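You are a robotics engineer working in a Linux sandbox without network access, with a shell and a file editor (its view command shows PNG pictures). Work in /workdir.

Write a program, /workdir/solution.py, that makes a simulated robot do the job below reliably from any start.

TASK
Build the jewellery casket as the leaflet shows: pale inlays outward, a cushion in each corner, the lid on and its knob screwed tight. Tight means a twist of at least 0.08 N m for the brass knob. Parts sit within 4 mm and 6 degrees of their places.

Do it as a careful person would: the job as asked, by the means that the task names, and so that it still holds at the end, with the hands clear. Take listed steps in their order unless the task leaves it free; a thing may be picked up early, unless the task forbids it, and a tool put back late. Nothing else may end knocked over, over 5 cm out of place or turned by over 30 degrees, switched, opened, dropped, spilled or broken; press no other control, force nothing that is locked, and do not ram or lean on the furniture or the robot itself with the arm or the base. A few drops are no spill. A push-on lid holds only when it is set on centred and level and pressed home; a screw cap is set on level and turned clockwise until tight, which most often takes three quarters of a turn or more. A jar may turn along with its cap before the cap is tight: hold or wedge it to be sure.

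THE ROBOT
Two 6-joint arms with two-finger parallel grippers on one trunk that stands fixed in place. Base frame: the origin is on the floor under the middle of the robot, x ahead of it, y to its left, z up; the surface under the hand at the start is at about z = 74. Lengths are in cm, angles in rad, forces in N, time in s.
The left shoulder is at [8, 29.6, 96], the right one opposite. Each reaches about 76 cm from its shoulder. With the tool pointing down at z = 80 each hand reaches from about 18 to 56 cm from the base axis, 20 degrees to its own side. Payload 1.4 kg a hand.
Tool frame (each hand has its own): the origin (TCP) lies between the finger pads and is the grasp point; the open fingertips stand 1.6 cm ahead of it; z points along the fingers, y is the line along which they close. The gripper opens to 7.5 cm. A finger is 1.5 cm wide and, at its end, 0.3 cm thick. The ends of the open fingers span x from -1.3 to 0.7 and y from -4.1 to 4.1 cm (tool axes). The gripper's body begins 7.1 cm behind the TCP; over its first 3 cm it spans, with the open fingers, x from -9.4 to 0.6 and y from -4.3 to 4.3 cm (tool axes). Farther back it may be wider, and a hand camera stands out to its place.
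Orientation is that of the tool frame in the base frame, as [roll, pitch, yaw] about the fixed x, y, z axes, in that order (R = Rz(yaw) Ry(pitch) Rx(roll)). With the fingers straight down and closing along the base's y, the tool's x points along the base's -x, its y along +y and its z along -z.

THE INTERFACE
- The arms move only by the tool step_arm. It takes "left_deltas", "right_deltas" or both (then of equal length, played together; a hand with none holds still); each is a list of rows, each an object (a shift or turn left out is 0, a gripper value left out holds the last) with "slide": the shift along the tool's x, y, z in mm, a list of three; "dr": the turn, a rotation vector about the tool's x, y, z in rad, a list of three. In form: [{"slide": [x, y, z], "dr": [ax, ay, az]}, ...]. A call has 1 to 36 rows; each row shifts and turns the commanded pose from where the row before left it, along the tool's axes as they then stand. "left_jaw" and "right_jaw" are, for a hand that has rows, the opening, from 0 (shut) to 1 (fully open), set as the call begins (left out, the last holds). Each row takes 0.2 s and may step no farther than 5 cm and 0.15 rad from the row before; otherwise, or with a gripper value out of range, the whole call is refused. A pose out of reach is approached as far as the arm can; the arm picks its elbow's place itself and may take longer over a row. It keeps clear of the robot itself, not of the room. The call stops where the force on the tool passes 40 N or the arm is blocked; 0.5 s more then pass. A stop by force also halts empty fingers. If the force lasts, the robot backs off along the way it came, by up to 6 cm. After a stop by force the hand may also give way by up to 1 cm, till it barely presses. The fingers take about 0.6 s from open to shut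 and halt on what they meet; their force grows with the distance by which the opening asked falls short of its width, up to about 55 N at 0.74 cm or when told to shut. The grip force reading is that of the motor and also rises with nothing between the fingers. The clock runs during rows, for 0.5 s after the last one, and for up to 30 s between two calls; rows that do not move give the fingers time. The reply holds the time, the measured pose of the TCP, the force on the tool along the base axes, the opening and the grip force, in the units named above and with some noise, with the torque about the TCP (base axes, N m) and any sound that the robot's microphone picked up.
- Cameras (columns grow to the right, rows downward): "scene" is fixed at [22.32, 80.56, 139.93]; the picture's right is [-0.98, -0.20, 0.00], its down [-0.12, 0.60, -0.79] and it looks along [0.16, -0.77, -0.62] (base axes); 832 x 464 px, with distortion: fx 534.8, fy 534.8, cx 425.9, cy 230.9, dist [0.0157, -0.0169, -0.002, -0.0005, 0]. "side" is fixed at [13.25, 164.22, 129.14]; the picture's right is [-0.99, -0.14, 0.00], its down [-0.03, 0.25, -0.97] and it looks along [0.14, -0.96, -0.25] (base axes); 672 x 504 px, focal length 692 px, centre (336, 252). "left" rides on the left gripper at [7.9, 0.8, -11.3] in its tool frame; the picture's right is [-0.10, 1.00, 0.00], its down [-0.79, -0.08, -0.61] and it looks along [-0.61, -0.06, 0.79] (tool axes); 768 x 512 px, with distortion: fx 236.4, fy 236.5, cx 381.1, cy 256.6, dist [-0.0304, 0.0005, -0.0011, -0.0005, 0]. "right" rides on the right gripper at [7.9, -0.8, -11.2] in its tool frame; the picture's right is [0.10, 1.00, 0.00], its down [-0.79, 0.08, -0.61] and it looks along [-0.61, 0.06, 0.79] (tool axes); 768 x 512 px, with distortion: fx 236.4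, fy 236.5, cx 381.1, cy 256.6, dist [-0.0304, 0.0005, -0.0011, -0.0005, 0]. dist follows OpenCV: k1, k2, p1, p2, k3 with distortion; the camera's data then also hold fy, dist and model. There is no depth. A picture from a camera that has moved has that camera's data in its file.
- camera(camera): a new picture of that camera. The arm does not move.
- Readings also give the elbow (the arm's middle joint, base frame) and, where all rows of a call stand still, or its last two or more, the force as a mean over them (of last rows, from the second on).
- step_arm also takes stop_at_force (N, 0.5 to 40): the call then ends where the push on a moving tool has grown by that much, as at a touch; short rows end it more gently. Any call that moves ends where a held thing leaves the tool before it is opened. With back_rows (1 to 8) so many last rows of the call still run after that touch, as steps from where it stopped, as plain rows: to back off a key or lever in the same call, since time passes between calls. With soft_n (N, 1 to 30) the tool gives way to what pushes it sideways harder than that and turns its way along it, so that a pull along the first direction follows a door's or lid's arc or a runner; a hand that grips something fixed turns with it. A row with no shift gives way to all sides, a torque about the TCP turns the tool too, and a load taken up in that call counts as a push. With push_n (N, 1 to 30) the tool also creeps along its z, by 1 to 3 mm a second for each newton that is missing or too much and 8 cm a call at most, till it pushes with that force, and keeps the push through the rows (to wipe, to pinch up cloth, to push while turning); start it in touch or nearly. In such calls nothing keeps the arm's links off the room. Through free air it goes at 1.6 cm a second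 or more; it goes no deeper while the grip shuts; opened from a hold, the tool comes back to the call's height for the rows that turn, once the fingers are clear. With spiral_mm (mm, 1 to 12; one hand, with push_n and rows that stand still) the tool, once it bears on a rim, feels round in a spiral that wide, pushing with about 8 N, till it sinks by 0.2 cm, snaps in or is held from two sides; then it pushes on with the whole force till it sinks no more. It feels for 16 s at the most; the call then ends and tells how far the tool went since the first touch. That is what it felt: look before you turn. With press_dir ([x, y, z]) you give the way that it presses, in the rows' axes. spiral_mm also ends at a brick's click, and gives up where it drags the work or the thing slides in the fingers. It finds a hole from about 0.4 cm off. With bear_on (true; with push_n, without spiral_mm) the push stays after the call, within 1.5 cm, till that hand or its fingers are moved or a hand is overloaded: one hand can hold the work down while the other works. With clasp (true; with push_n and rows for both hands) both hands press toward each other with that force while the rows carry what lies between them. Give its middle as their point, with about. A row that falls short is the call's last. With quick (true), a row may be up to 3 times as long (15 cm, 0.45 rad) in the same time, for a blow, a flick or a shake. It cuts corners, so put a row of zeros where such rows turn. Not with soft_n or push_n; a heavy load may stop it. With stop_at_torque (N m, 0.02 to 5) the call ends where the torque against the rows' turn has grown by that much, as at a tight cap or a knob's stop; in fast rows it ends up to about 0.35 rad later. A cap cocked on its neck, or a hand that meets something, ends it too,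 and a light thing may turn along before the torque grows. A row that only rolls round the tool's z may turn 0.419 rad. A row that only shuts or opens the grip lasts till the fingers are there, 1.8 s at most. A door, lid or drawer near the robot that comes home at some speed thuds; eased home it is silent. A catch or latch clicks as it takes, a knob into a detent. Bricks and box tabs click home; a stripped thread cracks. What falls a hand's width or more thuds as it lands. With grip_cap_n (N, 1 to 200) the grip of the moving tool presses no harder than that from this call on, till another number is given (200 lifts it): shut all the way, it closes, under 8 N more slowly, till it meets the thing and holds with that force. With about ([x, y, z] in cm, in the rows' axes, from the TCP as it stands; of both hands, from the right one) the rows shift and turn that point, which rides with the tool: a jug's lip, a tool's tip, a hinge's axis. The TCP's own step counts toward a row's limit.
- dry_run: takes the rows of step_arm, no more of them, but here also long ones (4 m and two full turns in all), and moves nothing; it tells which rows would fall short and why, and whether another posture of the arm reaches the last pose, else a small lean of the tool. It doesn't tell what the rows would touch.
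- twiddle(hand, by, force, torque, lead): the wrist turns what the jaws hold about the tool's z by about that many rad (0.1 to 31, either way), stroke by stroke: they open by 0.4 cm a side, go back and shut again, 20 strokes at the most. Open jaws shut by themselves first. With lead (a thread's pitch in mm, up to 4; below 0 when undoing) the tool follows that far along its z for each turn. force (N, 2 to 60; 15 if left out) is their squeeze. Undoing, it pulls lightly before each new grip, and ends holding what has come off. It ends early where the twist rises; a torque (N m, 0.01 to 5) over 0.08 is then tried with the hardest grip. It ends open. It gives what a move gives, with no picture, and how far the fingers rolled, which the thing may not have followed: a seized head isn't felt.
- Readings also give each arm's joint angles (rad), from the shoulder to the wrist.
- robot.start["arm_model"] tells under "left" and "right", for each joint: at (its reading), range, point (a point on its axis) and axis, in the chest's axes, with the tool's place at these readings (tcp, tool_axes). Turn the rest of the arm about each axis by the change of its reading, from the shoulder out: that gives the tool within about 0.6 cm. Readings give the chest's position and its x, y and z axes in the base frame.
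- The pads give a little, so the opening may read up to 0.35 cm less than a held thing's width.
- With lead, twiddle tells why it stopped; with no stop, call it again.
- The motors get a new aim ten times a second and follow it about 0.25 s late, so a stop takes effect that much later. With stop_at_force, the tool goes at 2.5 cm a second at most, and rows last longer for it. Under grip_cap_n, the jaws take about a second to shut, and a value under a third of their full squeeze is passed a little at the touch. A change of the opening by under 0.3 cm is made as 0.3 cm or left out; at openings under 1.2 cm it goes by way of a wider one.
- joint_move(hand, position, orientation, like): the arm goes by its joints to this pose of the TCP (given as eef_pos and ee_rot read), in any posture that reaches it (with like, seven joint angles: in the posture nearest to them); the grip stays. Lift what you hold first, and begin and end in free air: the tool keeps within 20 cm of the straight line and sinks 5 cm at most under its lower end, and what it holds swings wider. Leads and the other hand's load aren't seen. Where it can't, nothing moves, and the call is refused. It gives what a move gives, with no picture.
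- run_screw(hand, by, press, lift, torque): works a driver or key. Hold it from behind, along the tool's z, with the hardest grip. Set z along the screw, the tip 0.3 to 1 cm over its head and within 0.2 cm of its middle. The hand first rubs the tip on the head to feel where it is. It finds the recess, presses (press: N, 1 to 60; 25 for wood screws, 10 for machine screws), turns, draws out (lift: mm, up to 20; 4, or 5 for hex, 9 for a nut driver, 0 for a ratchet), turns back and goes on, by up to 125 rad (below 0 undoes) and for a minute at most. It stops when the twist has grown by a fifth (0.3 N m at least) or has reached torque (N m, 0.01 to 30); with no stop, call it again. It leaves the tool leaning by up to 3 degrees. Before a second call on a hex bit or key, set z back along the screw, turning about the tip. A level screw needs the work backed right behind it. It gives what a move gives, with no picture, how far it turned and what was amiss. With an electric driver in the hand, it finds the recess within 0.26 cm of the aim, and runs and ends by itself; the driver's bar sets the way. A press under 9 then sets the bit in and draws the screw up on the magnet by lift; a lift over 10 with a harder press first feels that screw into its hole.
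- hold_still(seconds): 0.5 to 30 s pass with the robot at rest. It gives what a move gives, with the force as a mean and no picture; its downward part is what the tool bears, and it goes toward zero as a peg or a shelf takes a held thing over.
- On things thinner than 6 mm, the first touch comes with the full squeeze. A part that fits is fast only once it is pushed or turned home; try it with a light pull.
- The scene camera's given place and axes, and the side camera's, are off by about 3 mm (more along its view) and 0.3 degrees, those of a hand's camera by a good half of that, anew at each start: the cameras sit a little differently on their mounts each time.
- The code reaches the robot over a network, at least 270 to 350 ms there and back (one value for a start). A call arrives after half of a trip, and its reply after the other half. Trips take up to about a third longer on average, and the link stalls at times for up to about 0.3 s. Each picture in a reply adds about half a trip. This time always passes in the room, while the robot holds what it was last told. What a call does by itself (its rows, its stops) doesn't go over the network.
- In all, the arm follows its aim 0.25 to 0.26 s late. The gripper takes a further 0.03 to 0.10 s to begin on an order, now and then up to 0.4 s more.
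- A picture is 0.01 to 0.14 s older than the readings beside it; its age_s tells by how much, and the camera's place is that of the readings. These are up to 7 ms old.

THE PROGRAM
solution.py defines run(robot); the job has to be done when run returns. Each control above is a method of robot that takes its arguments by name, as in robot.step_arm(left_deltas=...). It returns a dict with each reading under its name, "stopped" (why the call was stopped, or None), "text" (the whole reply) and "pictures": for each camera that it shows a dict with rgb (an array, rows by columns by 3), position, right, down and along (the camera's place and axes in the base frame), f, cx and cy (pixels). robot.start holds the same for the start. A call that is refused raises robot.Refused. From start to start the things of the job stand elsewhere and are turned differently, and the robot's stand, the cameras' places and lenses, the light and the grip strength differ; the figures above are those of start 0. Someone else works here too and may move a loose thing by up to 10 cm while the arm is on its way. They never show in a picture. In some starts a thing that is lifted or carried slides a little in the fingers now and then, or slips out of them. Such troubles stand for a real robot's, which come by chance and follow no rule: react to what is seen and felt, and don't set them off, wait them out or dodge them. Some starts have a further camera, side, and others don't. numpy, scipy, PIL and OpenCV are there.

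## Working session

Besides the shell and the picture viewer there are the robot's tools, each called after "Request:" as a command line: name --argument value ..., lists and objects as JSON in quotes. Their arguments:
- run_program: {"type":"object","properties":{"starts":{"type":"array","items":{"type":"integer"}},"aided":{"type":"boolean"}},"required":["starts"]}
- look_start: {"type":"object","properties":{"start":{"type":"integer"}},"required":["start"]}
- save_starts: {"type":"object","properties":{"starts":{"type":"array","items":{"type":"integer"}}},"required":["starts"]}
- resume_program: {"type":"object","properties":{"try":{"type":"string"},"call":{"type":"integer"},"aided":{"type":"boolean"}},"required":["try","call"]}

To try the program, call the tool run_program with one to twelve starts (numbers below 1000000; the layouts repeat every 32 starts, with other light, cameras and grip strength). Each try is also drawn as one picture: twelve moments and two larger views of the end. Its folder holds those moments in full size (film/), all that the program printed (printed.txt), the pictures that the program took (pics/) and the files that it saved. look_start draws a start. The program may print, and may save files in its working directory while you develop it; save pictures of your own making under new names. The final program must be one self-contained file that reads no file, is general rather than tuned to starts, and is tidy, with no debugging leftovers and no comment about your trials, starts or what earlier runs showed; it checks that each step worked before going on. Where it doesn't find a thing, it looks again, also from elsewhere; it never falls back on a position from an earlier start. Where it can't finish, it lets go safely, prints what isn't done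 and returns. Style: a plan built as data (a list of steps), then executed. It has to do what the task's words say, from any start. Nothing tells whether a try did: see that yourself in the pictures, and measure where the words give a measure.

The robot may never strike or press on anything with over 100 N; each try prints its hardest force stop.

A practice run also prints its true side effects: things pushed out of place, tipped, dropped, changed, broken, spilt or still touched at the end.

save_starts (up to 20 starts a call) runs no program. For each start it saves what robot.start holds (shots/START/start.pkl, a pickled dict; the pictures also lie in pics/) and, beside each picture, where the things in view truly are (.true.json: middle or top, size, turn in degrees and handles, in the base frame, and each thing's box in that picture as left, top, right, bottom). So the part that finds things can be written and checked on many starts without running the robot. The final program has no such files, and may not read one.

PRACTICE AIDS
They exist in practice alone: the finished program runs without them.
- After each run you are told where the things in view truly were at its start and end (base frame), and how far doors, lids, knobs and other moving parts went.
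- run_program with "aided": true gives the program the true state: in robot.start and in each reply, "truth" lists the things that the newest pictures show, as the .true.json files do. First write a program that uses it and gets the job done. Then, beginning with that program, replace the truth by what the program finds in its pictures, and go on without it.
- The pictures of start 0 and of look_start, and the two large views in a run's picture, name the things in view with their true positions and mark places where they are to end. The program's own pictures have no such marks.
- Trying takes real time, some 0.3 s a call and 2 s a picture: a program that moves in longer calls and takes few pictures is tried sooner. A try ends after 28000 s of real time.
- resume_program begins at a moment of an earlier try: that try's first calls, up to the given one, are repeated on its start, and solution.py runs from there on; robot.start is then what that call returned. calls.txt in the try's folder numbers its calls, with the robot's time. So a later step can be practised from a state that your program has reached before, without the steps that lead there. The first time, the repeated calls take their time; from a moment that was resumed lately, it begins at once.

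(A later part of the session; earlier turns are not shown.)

Request:
run_program --starts '[2016,2017,2018,2020,2022,2023,2025,2026,2027,2037,2040,2043]'

```text
start 2016: the program ran to its end; ended at 2516 s after 1682 calls; force stops 0; side effects: none; picture: runs/031_start2016/film.png
truly, at the start (base frame, cm): corner post middle [40.5, 25.8, 78.2], turned 7.0 degrees; corner post middle [26.6, 26.7, 78.2], turned -94.0 degrees; corner post middle [22.3, 26.8, 77.1], turned -10.0 degrees; corner post middle [23.7, -16.6, 77.1], turned -48.0 degrees; long side panel middle [53.4, 34.5, 77.6], turned -90.0 degrees; long side panel middle [49.1, 34.5, 77.6], turned -90.0 degrees; short end panel middle [44.8, 34.5, 77.6], turned -90.0 degrees; short end panel middle [40.5, 34.5, 77.6], turned -90.0 degrees; long divider middle [36.2, 34.5, 76.8], turned -90.0 degrees; cross divider middle [31.9, 34.5, 76.8], turned -90.0 degrees; cross divider middle [27.6, 34.5, 76.8], turned -90.0 degrees; red velvet cushion middle [37.4, -18.9, 76.5], turned 177.0 degrees; red velvet cushion middle [28.7, -28.7, 76.0], turned 53.0 degrees; red velvet cushion middle [25.0, -7.8, 76.5], turned 69.0 degrees; red velvet cushion middle [23.4, 8.8, 76.2], turned 131.0 degrees; casket lid middle [48.7, -15.0, 77.5], turned -90.0 degrees
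truly, at the end (base frame, cm): corner post middle [50.6, 17.9, 78.6], turned 1.0 degrees; corner post middle [50.6, 1.9, 78.6], turned -90.0 degrees; corner post middle [39.4, 17.9, 78.6], turned 90.0 degrees; corner post middle [34.8, 2.0, 76.6], turned -2.0 degrees; long side panel middle [39.2, 9.9, 79.2], turned -92.0 degrees; long side panel middle [35.4, -11.3, 75.4], turned 53.0 degrees; short end panel middle [44.8, 34.5, 77.6], turned -90.0 degrees; short end panel middle [40.5, 34.5, 77.6], turned -90.0 degrees; long divider middle [36.2, 34.5, 76.8], turned -90.0 degrees; cross divider middle [31.9, 34.5, 76.8], turned -90.0 degrees; cross divider middle [27.6, 34.5, 76.8], turned -90.0 degrees; red velvet cushion middle [37.4, -18.9, 76.5], turned 177.0 degrees; red velvet cushion middle [28.7, -28.9, 76.0], turned 53.0 degrees; red velvet cushion middle [25.0, -7.8, 76.5], turned 69.0 degrees; red velvet cushion middle [23.2, 8.8, 76.1], turned 132.0 degrees; casket lid middle [48.7, -15.0, 77.5], turned -90.0 degrees
Stopped, since no long panel is found that a hand can bring to its place. Not done: fit long panel, fit short panel, fit long divider, fit cross divider, fit cushion, fit lid, fit knob, tighten knob, fit lid with knob, push_back mat

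start 2017: the program ran to its end; ended at 1394 s after 859 calls; force stops 0; side effects: none; picture: runs/031_start2017/film.png
truly, at the start (base frame, cm): corner post middle [36.8, -2.2, 78.2], turned -112.0 degrees; corner post middle [43.9, 2.9, 78.2], turned 85.0 degrees; corner post middle [33.8, 5.3, 77.1], turned 161.0 degrees; corner post middle [36.7, -35.6, 78.2], turned -97.0 degrees; long side panel middle [63.4, 14.5, 77.6], turned -90.0 degrees; long side panel middle [59.1, 14.5, 77.6], turned -90.0 degrees; short end panel middle [54.8, 14.5, 77.6], turned -90.0 degrees; short end panel middle [50.5, 14.5, 77.6], turned -90.0 degrees; long divider middle [46.2, 14.5, 76.8], turned -90.0 degrees; cross divider middle [41.9, 14.5, 76.8], turned -90.0 degrees; cross divider middle [37.6, 14.5, 76.8], turned -90.0 degrees; red velvet cushion middle [46.2, -36.5, 76.5], turned -164.0 degrees; red velvet cushion middle [32.5, -12.9, 76.0], turned 152.0 degrees; red velvet cushion middle [43.3, -44.8, 76.5], turned 92.0 degrees; red velvet cushion middle [36.7, -42.2, 76.5], turned -38.0 degrees; casket lid middle [58.7, -35.0, 77.5], turned -90.0 degrees
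truly, at the end (base frame, cm): corner post middle [59.5, -2.0, 78.6], turned -2.0 degrees; corner post middle [48.3, -1.6, 78.6], turned 88.0 degrees; corner post middle [47.7, -17.6, 78.6], turned 178.0 degrees; corner post middle [58.9, -18.0, 78.6], turned -92.0 degrees; long side panel middle [48.0, -9.6, 79.2], turned -92.0 degrees; long side panel middle [59.2, -10.0, 79.2], turned 88.0 degrees; short end panel middle [53.8, -1.8, 79.2], turned 178.0 degrees; short end panel middle [53.3, -17.8, 79.2], turned -2.0 degrees; long divider middle [53.6, -9.8, 78.4], turned -92.0 degrees; cross divider middle [53.6, -12.3, 78.4], turned -2.0 degrees; cross divider middle [53.7, -7.2, 78.4], turned -2.0 degrees; red velvet cushion middle [56.2, -14.8, 78.1], turned -92.0 degrees; red velvet cushion middle [56.3, -4.8, 78.1], turned 86.0 degrees; red velvet cushion middle [51.3, -4.4, 79.1], turned 88.0 degrees; red velvet cushion middle [50.9, -15.1, 78.1], turned -91.0 degrees; casket lid middle [56.5, -35.0, 77.5], turned -92.0 degrees
Stopped, since no cushion is found that a hand can bring to its place. Not done: fit cushion, fit lid, fit knob, tighten knob, fit lid with knob, push_back mat

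start 2018: the program ran to its end; ended at 2470 s after 1412 calls; force stops 0; side effects: none; picture: runs/031_start2018/film.png
truly, at the start (base frame, cm): corner post middle [61.2, 18.0, 78.2], turned 27.0 degrees; corner post middle [47.8, 18.2, 78.2], turned 136.0 degrees; corner post middle [55.6, 17.3, 78.2], turned 13.0 degrees; corner post middle [37.1, 17.4, 78.2], turned -128.0 degrees; long side panel middle [58.4, 29.5, 77.6], turned -90.0 degrees; long side panel middle [54.1, 29.5, 77.6], turned -90.0 degrees; short end panel middle [49.8, 29.5, 77.6], turned -90.0 degrees; short end panel middle [45.5, 29.5, 77.6], turned -90.0 degrees; long divider middle [41.2, 29.5, 76.8], turned -90.0 degrees; cross divider middle [36.9, 29.5, 76.8], turned -90.0 degrees; cross divider middle [32.6, 29.5, 76.8], turned -90.0 degrees; red velvet cushion middle [28.7, 12.5, 76.3], turned 50.0 degrees; red velvet cushion middle [38.4, -22.3, 76.5], turned -179.0 degrees; red velvet cushion middle [28.3, -30.4, 76.1], turned -177.0 degrees; red velvet cushion middle [27.6, 5.2, 76.0], turned -112.0 degrees; casket lid middle [53.7, -20.0, 77.5], turned -90.0 degrees
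truly, at the end (base frame, cm): corner post middle [54.3, -3.6, 78.6], turned -93.0 degrees; corner post middle [42.9, -3.1, 78.6], turned 179.0 degrees; corner post middle [54.9, 12.4, 78.6], turned -2.0 degrees; corner post middle [43.5, 12.9, 78.6], turned 87.0 degrees; long side panel middle [43.2, 4.9, 79.2], turned -92.0 degrees; long side panel middle [54.6, 4.4, 79.2], turned 88.0 degrees; short end panel middle [48.6, -3.4, 79.2], turned -3.0 degrees; short end panel middle [49.2, 12.7, 79.2], turned 177.0 degrees; long divider middle [48.9, 4.6, 78.4], turned -92.0 degrees; cross divider middle [49.0, 7.2, 78.4], turned -2.0 degrees; cross divider middle [48.8, 2.0, 78.4], turned -2.0 degrees; red velvet cushion middle [46.5, 9.8, 78.1], turned 0.0 degrees; red velvet cushion middle [51.4, -0.5, 78.1], turned -92.0 degrees; red velvet cushion middle [46.0, -0.6, 78.1], turned 88.0 degrees; red velvet cushion middle [51.6, 10.8, 78.9], turned -91.0 degrees; casket lid middle [48.9, 4.6, 82.1], turned -94.0 degrees

start 2020: the program ran to its end; ended at 3294 s after 2003 calls; force stops 0; side effects: none; picture: runs/031_start2020/film.png
truly, at the start (base frame, cm): corner post middle [66.7, 18.1, 78.2], turned -38.0 degrees; corner post middle [37.6, 31.8, 77.1], turned -123.0 degrees; corner post middle [47.8, 10.4, 78.2], turned 32.0 degrees; corner post middle [51.7, -20.7, 78.2], turned -145.0 degrees; long side panel middle [68.4, 29.5, 77.6], turned -90.0 degrees; long side panel middle [64.1, 29.5, 77.6], turned -90.0 degrees; short end panel middle [59.8, 29.5, 77.6], turned -90.0 degrees; short end panel middle [55.5, 29.5, 77.6], turned -90.0 degrees; long divider middle [51.2, 29.5, 76.8], turned -90.0 degrees; cross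 divider middle [46.9, 29.5, 76.8], turned -90.0 degrees; cross divider middle [42.6, 29.5, 76.8], turned -90.0 degrees; red velvet cushion middle [43.0, -19.7, 76.5], turned -53.0 degrees; red velvet cushion middle [47.4, -26.6, 76.5], turned -180.0 degrees; red velvet cushion middle [51.3, -9.3, 76.5], turned 73.0 degrees; red velvet cushion middle [40.0, -29.2, 76.5], turned 106.0 degrees; casket lid middle [63.7, -20.0, 77.5], turned -90.0 degrees
truly, at the end (base frame, cm): corner post middle [52.3, 13.4, 78.6], turned 90.0 degrees; corner post middle [42.9, -7.3, 76.0], turned 15.0 degrees; corner post middle [63.5, 13.6, 78.6], turned 1.0 degrees; corner post middle [63.7, -2.4, 78.6], turned -89.0 degrees; long side panel middle [66.3, 30.1, 77.6], turned -90.0 degrees; long side panel middle [62.0, 30.0, 77.6], turned -90.0 degrees; short end panel middle [57.7, 30.0, 77.6], turned -90.0 degrees; short end panel middle [53.4, 30.0, 77.6], turned -90.0 degrees; long divider middle [49.2, 30.0, 76.8], turned -90.0 degrees; cross divider middle [44.9, 30.0, 76.8], turned -90.0 degrees; cross divider middle [40.5, 30.0, 76.8], turned -90.0 degrees; red velvet cushion middle [41.1, -19.2, 76.5], turned -53.0 degrees; red velvet cushion middle [45.6, -26.1, 76.5], turned -180.0 degrees; red velvet cushion middle [49.4, -8.8, 76.5], turned 73.0 degrees; red velvet cushion middle [49.3, -16.6, 76.5], turned 91.0 degrees; casket lid middle [61.8, -19.4, 77.5], turned -90.0 degrees
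Stopped, since the post takes too many moves. Not done: fit post, fit long panel, fit short panel, fit long divider, fit cross divider, fit cushion, fit lid, fit knob, tighten knob, fit lid with knob, push_back mat

start 2022: the program ran to its end; ended at 2037 s after 1304 calls; force stops 1, the hardest at 40 N; side effects: none; picture: runs/031_start2022/film.png
truly, at the start (base frame, cm): corner post middle [57.1, 16.4, 77.1], turned -2.0 degrees; corner post middle [59.6, -8.9, 75.3], turned 171.0 degrees; corner post middle [51.0, -13.7, 78.2], turned 0.0 degrees; corner post middle [35.9, -12.9, 78.2], turned 80.0 degrees; long side panel middle [53.4, 24.5, 77.6], turned -90.0 degrees; long side panel middle [49.1, 24.5, 77.6], turned -90.0 degrees; short end panel middle [44.8, 24.5, 77.6], turned -90.0 degrees; short end panel middle [40.5, 24.5, 77.6], turned -90.0 degrees; long divider middle [36.2, 24.5, 76.8], turned -90.0 degrees; cross divider middle [31.9, 24.5, 76.8], turned -90.0 degrees; cross divider middle [27.6, 24.5, 76.8], turned -90.0 degrees; red velvet cushion middle [23.6, -9.4, 76.2], turned -170.0 degrees; red velvet cushion middle [30.7, -33.6, 76.5], turned 143.0 degrees; red velvet cushion middle [22.3, 0.8, 75.9], turned -25.0 degrees; red velvet cushion middle [22.3, -18.0, 75.9], turned -127.0 degrees; casket lid middle [48.7, -25.0, 77.5], turned -90.0 degrees
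truly, at the end (base frame, cm): corner post middle [50.6, 8.1, 78.6], turned 0.0 degrees; corner post middle [39.3, 8.0, 78.6], turned 90.0 degrees; corner post middle [50.6, -8.0, 78.6], turned -90.0 degrees; corner post middle [39.4, -8.0, 78.6], turned -180.0 degrees; long side panel middle [39.4, 0.0, 79.2], turned -90.0 degrees; long side panel middle [50.6, 0.1, 79.2], turned 90.0 degrees; short end panel middle [45.0, 8.0, 79.2], turned -180.0 degrees; short end panel middle [45.1, -8.0, 79.2], turned 0.0 degrees; long divider middle [45.1, 0.0, 78.4], turned -90.0 degrees; cross divider middle [45.0, -2.5, 78.4], turned 1.0 degrees; cross divider middle [45.1, 2.6, 78.4], turned 0.0 degrees; red velvet cushion middle [47.5, 5.1, 78.1], turned -90.0 degrees; red velvet cushion middle [42.3, -5.1, 78.1], turned 179.0 degrees; red velvet cushion middle [42.7, 5.0, 78.1], turned -90.0 degrees; red velvet cushion middle [47.5, -5.3, 78.1], turned 180.0 degrees; casket lid middle [48.7, -25.0, 77.5], turned -90.0 degrees
Stopped, since no cushion is found that a hand can bring to its place. Not done: fit cushion, fit lid, fit knob, tighten knob, fit lid with knob, push_back mat

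start 2023: the program ran to its end; ended at 2694 s after 1725 calls; force stops 1, the hardest at 40 N; side effects: none; picture: runs/031_start2023/film.png
truly, at the start (base frame, cm): corner post middle [34.2, 2.6, 76.0], turned -112.0 degrees; corner post middle [22.5, -3.4, 77.1], turned 103.0 degrees; corner post middle [26.5, 10.6, 78.2], turned 89.0 degrees; corner post middle [52.2, -2.9, 78.2], turned 36.0 degrees; long side panel middle [53.4, 34.5, 77.6], turned -90.0 degrees; long side panel middle [49.1, 34.5, 77.6], turned -90.0 degrees; short end panel middle [44.8, 34.5, 77.6], turned -90.0 degrees; short end panel middle [40.5, 34.5, 77.6], turned -90.0 degrees; long divider middle [36.2, 34.5, 76.8], turned -90.0 degrees; cross divider middle [31.9, 34.5, 76.8], turned -90.0 degrees; cross divider middle [27.6, 34.5, 76.8], turned -90.0 degrees; red velvet cushion middle [32.2, -12.0, 76.5], turned -7.0 degrees; red velvet cushion middle [28.6, -28.9, 76.0], turned 36.0 degrees; red velvet cushion middle [24.9, -9.6, 76.5], turned -178.0 degrees; red velvet cushion middle [36.3, -19.2, 76.5], turned -4.0 degrees; casket lid middle [48.7, -15.0, 77.5], turned -90.0 degrees
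truly, at the end (base frame, cm): corner post middle [50.7, 1.9, 78.6], turned -90.0 degrees; corner post middle [39.4, 17.9, 78.6], turned 90.0 degrees; corner post middle [39.4, 1.9, 78.6], turned -178.0 degrees; corner post middle [50.6, 18.0, 78.6], turned 0.0 degrees; long side panel middle [39.4, 10.0, 79.2], turned -90.0 degrees; long side panel middle [50.6, 10.0, 79.2], turned 90.0 degrees; short end panel middle [45.1, 2.0, 79.2], turned 0.0 degrees; short end panel middle [45.1, 17.9, 79.2], turned -180.0 degrees; long divider middle [45.1, 10.0, 78.4], turned -90.0 degrees; cross divider middle [45.1, 12.6, 78.4], turned 0.0 degrees; cross divider middle [44.3, 23.6, 76.8], turned 1.0 degrees; red velvet cushion middle [32.2, -12.0, 76.5], turned -7.0 degrees; red velvet cushion middle [28.6, -29.0, 76.0], turned 36.0 degrees; red velvet cushion middle [24.9, -9.6, 76.5], turned -178.0 degrees; red velvet cushion middle [36.3, -19.2, 76.5], turned -4.0 degrees; casket lid middle [48.7, -15.0, 77.5], turned -90.0 degrees
Stopped, since the cross divider does not go in. Not done: fit cross divider, fit cushion, fit lid, fit knob, tighten knob, fit lid with knob, push_back mat

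start 2025: the program ran to its end; ended at 2414 s after 1421 calls; force stops 0; side effects: none; picture: runs/031_start2025/film.png
truly, at the start (base frame, cm): corner post middle [59.3, 9.4, 76.1], turned -179.0 degrees; corner post middle [55.4, 1.2, 78.2], turned -24.0 degrees; corner post middle [27.2, 27.7, 78.2], turned -162.0 degrees; corner post middle [39.4, -24.3, 78.2], turned 31.0 degrees; long side panel middle [53.4, 19.5, 77.6], turned -90.0 degrees; long side panel middle [49.1, 19.5, 77.6], turned -90.0 degrees; short end panel middle [44.8, 19.5, 77.6], turned -90.0 degrees; short end panel middle [40.5, 19.5, 77.6], turned -90.0 degrees; long divider middle [36.2, 19.5, 76.8], turned -90.0 degrees; cross divider middle [31.9, 19.5, 76.8], turned -90.0 degrees; cross divider middle [27.6, 19.5, 76.8], turned -90.0 degrees; red velvet cushion middle [22.5, -13.2, 76.0], turned 9.0 degrees; red velvet cushion middle [27.1, -21.7, 76.5], turned -178.0 degrees; red velvet cushion middle [27.6, -30.4, 76.5], turned -23.0 degrees; red velvet cushion middle [31.2, -41.5, 76.5], turned -113.0 degrees; casket lid middle [48.7, -30.0, 77.5], turned -90.0 degrees
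truly, at the end (base frame, cm): corner post middle [50.6, -13.1, 78.6], turned -90.0 degrees; corner post middle [50.6, 3.0, 78.6], turned 0.0 degrees; corner post middle [39.4, 3.0, 78.6], turned 90.0 degrees; corner post middle [39.4, -13.0, 78.6], turned 180.0 degrees; long side panel middle [50.6, -5.1, 79.2], turned 90.0 degrees; long side panel middle [39.3, -5.0, 79.2], turned -90.0 degrees; short end panel middle [45.0, 3.0, 79.2], turned 180.0 degrees; short end panel middle [45.0, -13.1, 79.2], turned 0.0 degrees; long divider middle [44.9, -5.0, 78.4], turned -90.0 degrees; cross divider middle [45.0, -2.4, 78.4], turned 0.0 degrees; cross divider middle [45.0, -7.6, 78.4], turned 0.0 degrees; red velvet cushion middle [42.4, -10.1, 78.1], turned 86.0 degrees; red velvet cushion middle [47.6, -10.1, 78.1], turned -89.0 degrees; red velvet cushion middle [42.4, -10.0, 80.9], turned 89.0 degrees; red velvet cushion middle [48.1, 0.0, 78.1], turned -89.0 degrees; casket lid middle [48.7, -30.0, 77.5], turned -90.0 degrees
Stopped, since no cushion is found that a hand can bring to its place. Not done: fit cushion, fit lid, fit knob, tighten knob, fit lid with knob, push_back mat

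start 2026: the program ran to its end; ended at 2863 s after 1698 calls; force stops 0; side effects: none; picture: runs/031_start2026/film.png
truly, at the start (base frame, cm): corner post middle [41.5, 3.0, 78.2], turned -18.0 degrees; corner post middle [41.9, -1.4, 78.2], turned 109.0 degrees; corner post middle [46.0, 6.3, 78.2], turned 58.0 degrees; corner post middle [37.3, 8.9, 77.1], turned 18.0 degrees; long side panel middle [68.4, 14.5, 77.6], turned -90.0 degrees; long side panel middle [64.1, 14.5, 77.6], turned -90.0 degrees; short end panel middle [59.8, 14.5, 77.6], turned -90.0 degrees; short end panel middle [55.5, 14.5, 77.6], turned -90.0 degrees; long divider middle [51.2, 14.5, 76.8], turned -90.0 degrees; cross divider middle [46.9, 14.5, 76.8], turned -90.0 degrees; cross divider middle [42.6, 14.5, 76.8], turned -90.0 degrees; red velvet cushion middle [50.5, -36.5, 76.5], turned -30.0 degrees; red velvet cushion middle [51.6, -46.5, 76.5], turned -58.0 degrees; red velvet cushion middle [42.0, -49.1, 76.0], turned 36.0 degrees; red velvet cushion middle [38.2, -39.7, 76.1], turned -130.0 degrees; casket lid middle [63.7, -35.0, 77.5], turned -90.0 degrees
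truly, at the end (base frame, cm): corner post middle [64.9, -17.5, 78.6], turned -91.0 degrees; corner post middle [53.6, -17.6, 78.6], turned -178.0 degrees; corner post middle [64.7, -1.5, 78.6], turned 1.0 degrees; corner post middle [53.5, -1.6, 78.6], turned 90.0 degrees; long side panel middle [53.5, -9.5, 79.2], turned -90.0 degrees; long side panel middle [64.8, -9.5, 79.2], turned 91.0 degrees; short end panel middle [59.2, -17.5, 79.2], turned 0.0 degrees; short end panel middle [59.1, -1.5, 79.2], turned -179.0 degrees; long divider middle [59.2, -9.5, 78.4], turned -90.0 degrees; cross divider middle [59.2, -12.1, 78.4], turned 1.0 degrees; cross divider middle [59.1, -6.9, 78.4], turned 0.0 degrees; red velvet cushion middle [61.9, -5.2, 78.9], turned 88.0 degrees; red velvet cushion middle [55.6, -4.3, 78.9], turned -97.0 degrees; red velvet cushion middle [62.3, -14.4, 78.1], turned 1.0 degrees; red velvet cushion middle [56.3, -14.7, 78.1], turned -89.0 degrees; casket lid middle [59.1, -9.6, 82.1], turned -91.0 degrees

start 2027: the program ran to its end; ended at 1989 s after 1257 calls; force stops 0; side effects: none; picture: runs/031_start2027/film.png
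truly, at the start (base frame, cm): corner post middle [55.7, 32.9, 78.2], turned 67.0 degrees; corner post middle [62.1, -12.4, 78.2], turned 172.0 degrees; corner post middle [45.1, -7.8, 78.2], turned -41.0 degrees; corner post middle [40.2, -32.8, 78.2], turned 73.0 degrees; long side panel middle [63.4, 24.5, 77.6], turned -90.0 degrees; long side panel middle [59.1, 24.5, 77.6], turned -90.0 degrees; short end panel middle [54.8, 24.5, 77.6], turned -90.0 degrees; short end panel middle [50.5, 24.5, 77.6], turned -90.0 degrees; long divider middle [46.2, 24.5, 76.8], turned -90.0 degrees; cross divider middle [41.9, 24.5, 76.8], turned -90.0 degrees; cross divider middle [37.6, 24.5, 76.8], turned -90.0 degrees; red velvet cushion middle [34.7, -5.0, 76.5], turned 88.0 degrees; red velvet cushion middle [47.8, -39.3, 75.9], turned -75.0 degrees; red velvet cushion middle [37.1, -27.1, 76.5], turned -69.0 degrees; red velvet cushion middle [41.1, -38.9, 76.0], turned -171.0 degrees; casket lid middle [58.7, -25.0, 77.5], turned -90.0 degrees
truly, at the end (base frame, cm): corner post middle [58.6, 8.2, 78.6], turned -1.0 degrees; corner post middle [47.4, 8.3, 78.6], turned 89.0 degrees; corner post middle [58.4, -7.9, 78.6], turned -91.0 degrees; corner post middle [47.2, -7.7, 78.6], turned 179.0 degrees; long side panel middle [47.2, 0.3, 79.2], turned -91.0 degrees; long side panel middle [58.4, 0.2, 79.2], turned 89.0 degrees; short end panel middle [52.8, -7.8, 79.2], turned -1.0 degrees; short end panel middle [53.0, 8.2, 79.2], turned 179.0 degrees; long divider middle [52.9, 0.3, 78.4], turned -91.0 degrees; cross divider middle [52.9, 2.9, 78.4], turned -1.0 degrees; cross divider middle [52.8, -2.3, 78.4], turned -1.0 degrees; red velvet cushion middle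 [55.7, 5.3, 79.2], turned -7.0 degrees; red velvet cushion middle [50.7, -5.2, 81.2], turned -91.0 degrees; red velvet cushion middle [50.3, -5.1, 78.1], turned -92.0 degrees; red velvet cushion middle [55.4, -4.7, 78.1], turned -90.0 degrees; casket lid middle [56.3, -24.8, 77.5], turned -91.0 degrees
Stopped, since no cushion is found that a hand can bring to its place. Not done: fit cushion, fit lid, fit knob, tighten knob, fit lid with knob, push_back mat

start 2037: the program ran to its end; ended at 2782 s after 1684 calls; force stops 0; side effects: none; picture: runs/031_start2037/film.png
truly, at the start (base frame, cm): corner post middle [64.9, 12.1, 74.9], turned -104.0 degrees; corner post middle [26.5, -17.6, 77.1], turned -105.0 degrees; corner post middle [36.6, -9.6, 78.2], turned 21.0 degrees; corner post middle [28.4, -12.7, 77.1], turned 123.0 degrees; long side panel middle [58.4, 24.5, 77.6], turned -90.0 degrees; long side panel middle [54.1, 24.5, 77.6], turned -90.0 degrees; short end panel middle [49.8, 24.5, 77.6], turned -90.0 degrees; short end panel middle [45.5, 24.5, 77.6], turned -90.0 degrees; long divider middle [41.2, 24.5, 76.8], turned -90.0 degrees; cross divider middle [36.9, 24.5, 76.8], turned -90.0 degrees; cross divider middle [32.6, 24.5, 76.8], turned -90.0 degrees; red velvet cushion middle [38.2, 5.2, 76.5], turned -179.0 degrees; red velvet cushion middle [40.2, -28.6, 76.5], turned 2.0 degrees; red velvet cushion middle [28.1, 9.0, 76.1], turned -31.0 degrees; red velvet cushion middle [32.9, -37.9, 76.2], turned -86.0 degrees; casket lid middle [53.7, -25.0, 77.5], turned -90.0 degrees
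truly, at the end (base frame, cm): corner post middle [54.1, 8.2, 78.6], turned 1.0 degrees; corner post middle [42.7, 8.3, 78.6], turned 89.0 degrees; corner post middle [53.9, -7.9, 78.6], turned -91.0 degrees; corner post middle [42.6, -7.7, 78.6], turned 180.0 degrees; long side panel middle [42.6, 0.3, 79.2], turned -91.0 degrees; long side panel middle [54.0, 0.2, 79.2], turned 89.0 degrees; short end panel middle [48.2, -7.8, 79.2], turned -1.0 degrees; short end panel middle [48.3, 8.2, 79.2], turned 179.0 degrees; long divider middle [48.2, 0.3, 78.4], turned -91.0 degrees; cross divider middle [48.2, 2.9, 78.4], turned 0.0 degrees; cross divider middle [48.3, -2.3, 78.4], turned -1.0 degrees; red velvet cushion middle [45.6, 5.3, 78.1], turned -180.0 degrees; red velvet cushion middle [51.0, -4.9, 78.1], turned 89.0 degrees; red velvet cushion middle [51.1, 5.6, 78.1], turned -91.0 degrees; red velvet cushion middle [45.8, -4.9, 78.1], turned 0.0 degrees; casket lid middle [48.3, 0.2, 82.1], turned -93.0 degrees

start 2040: the program ran to its end; ended at 800 s after 373 calls; force stops 0; side effects: none; picture: runs/031_start2040/film.png
truly, at the start (base frame, cm): corner post middle [24.7, -0.4, 78.2], turned -163.0 degrees; corner post middle [18.0, -0.1, 77.1], turned -57.0 degrees; corner post middle [25.9, -12.9, 78.2], turned 175.0 degrees; corner post middle [28.8, 24.4, 78.2], turned -178.0 degrees; long side panel middle [48.4, 34.5, 77.6], turned -90.0 degrees; long side panel middle [44.1, 34.5, 77.6], turned -90.0 degrees; short end panel middle [39.8, 34.5, 77.6], turned -90.0 degrees; short end panel middle [35.5, 34.5, 77.6], turned -90.0 degrees; long divider middle [31.2, 34.5, 76.8], turned -90.0 degrees; cross divider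 middle [26.9, 34.5, 76.8], turned -90.0 degrees; cross divider middle [22.6, 34.5, 76.8], turned -90.0 degrees; red velvet cushion middle [21.0, -26.3, 76.5], turned 148.0 degrees; red velvet cushion middle [28.9, -29.4, 75.4], turned -115.0 degrees; red velvet cushion middle [19.6, 5.0, 76.5], turned 91.0 degrees; red velvet cushion middle [18.5, -6.3, 76.2], turned -155.0 degrees; casket lid middle [43.7, -15.0, 77.5], turned -90.0 degrees
truly, at the end (base frame, cm): corner post middle [36.4, 1.6, 78.6], turned -179.0 degrees; corner post middle [18.0, -0.1, 77.1], turned -57.0 degrees; corner post middle [47.6, 1.7, 78.6], turned -90.0 degrees; corner post middle [47.5, 17.7, 78.6], turned 0.0 degrees; long side panel middle [50.2, 34.2, 77.6], turned -90.0 degrees; long side panel middle [45.9, 34.2, 77.6], turned -90.0 degrees; short end panel middle [41.6, 34.2, 77.6], turned -90.0 degrees; short end panel middle [37.3, 34.1, 77.6], turned -90.0 degrees; long divider middle [33.0, 34.1, 76.8], turned -90.0 degrees; cross divider middle [28.7, 34.1, 76.8], turned -90.0 degrees; cross divider middle [24.4, 34.0, 76.8], turned -90.0 degrees; red velvet cushion middle [23.3, -26.8, 76.5], turned 148.0 degrees; red velvet cushion middle [29.0, -29.8, 75.4], turned -116.0 degrees; red velvet cushion middle [20.9, 4.6, 76.4], turned 90.0 degrees; red velvet cushion middle [19.2, -6.1, 75.4], turned -155.0 degrees; casket lid middle [45.9, -15.3, 77.5], turned -90.0 degrees
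Stopped, since the right arm would not be let there. Not done: fit post, fit long panel, fit short panel, fit long divider, fit cross divider, fit cushion, fit lid, fit knob, tighten knob, fit lid with knob, push_back mat

start 2043: the program ran to its end; ended at 501 s after 269 calls; force stops 0; side effects: none; picture: runs/031_start2043/film.png
truly, at the start (base frame, cm): corner post middle [56.3, 15.0, 78.2], turned 17.0 degrees; corner post middle [53.4, 23.5, 78.2], turned 150.0 degrees; corner post middle [23.8, 8.0, 77.1], turned 18.0 degrees; corner post middle [47.6, -28.7, 74.9], turned -86.0 degrees; long side panel middle [53.4, 34.5, 77.6], turned -90.0 degrees; long side panel middle [49.1, 34.5, 77.6], turned -90.0 degrees; short end panel middle [44.8, 34.5, 77.6], turned -90.0 degrees; short end panel middle [40.5, 34.5, 77.6], turned -90.0 degrees; long divider middle [36.2, 34.5, 76.8], turned -90.0 degrees; cross divider middle [31.9, 34.5, 76.8], turned -90.0 degrees; cross divider middle [27.6, 34.5, 76.8], turned -90.0 degrees; red velvet cushion middle [37.5, -7.4, 76.5], turned -117.0 degrees; red velvet cushion middle [30.7, -25.7, 76.5], turned 112.0 degrees; red velvet cushion middle [36.7, -17.9, 76.5], turned 139.0 degrees; red velvet cushion middle [26.1, -2.0, 76.5], turned 18.0 degrees; casket lid middle [48.7, -15.0, 77.5], turned -90.0 degrees
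truly, at the end (base frame, cm): corner post middle [39.4, 18.0, 78.6], turned 91.0 degrees; corner post middle [39.4, 2.0, 78.6], turned -180.0 degrees; corner post middle [50.6, 18.0, 78.6], turned -1.0 degrees; corner post middle [47.6, -28.7, 74.9], turned -86.0 degrees; long side panel middle [53.4, 34.5, 77.6], turned -90.0 degrees; long side panel middle [49.1, 34.5, 77.6], turned -90.0 degrees; short end panel middle [44.8, 34.5, 77.6], turned -90.0 degrees; short end panel middle [40.5, 34.5, 77.6], turned -90.0 degrees; long divider middle [36.2, 34.5, 76.8], turned -90.0 degrees; cross divider middle [31.9, 34.5, 76.8], turned -90.0 degrees; cross divider middle [27.6, 34.5, 76.8], turned -90.0 degrees; red velvet cushion middle [37.5, -7.4, 76.5], turned -117.0 degrees; red velvet cushion middle [30.7, -25.7, 76.5], turned 112.0 degrees; red velvet cushion middle [36.7, -17.9, 76.5], turned 139.0 degrees; red velvet cushion middle [26.1, -2.0, 76.5], turned 18.0 degrees; casket lid middle [48.7, -15.0, 77.5], turned -90.0 degrees
Stopped, since no post is found that a hand can bring to its place. Not done: fit post, fit long panel, fit short panel, fit long divider, fit cross divider, fit cushion, fit lid, fit knob, tighten knob, fit lid with knob, push_back mat
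```

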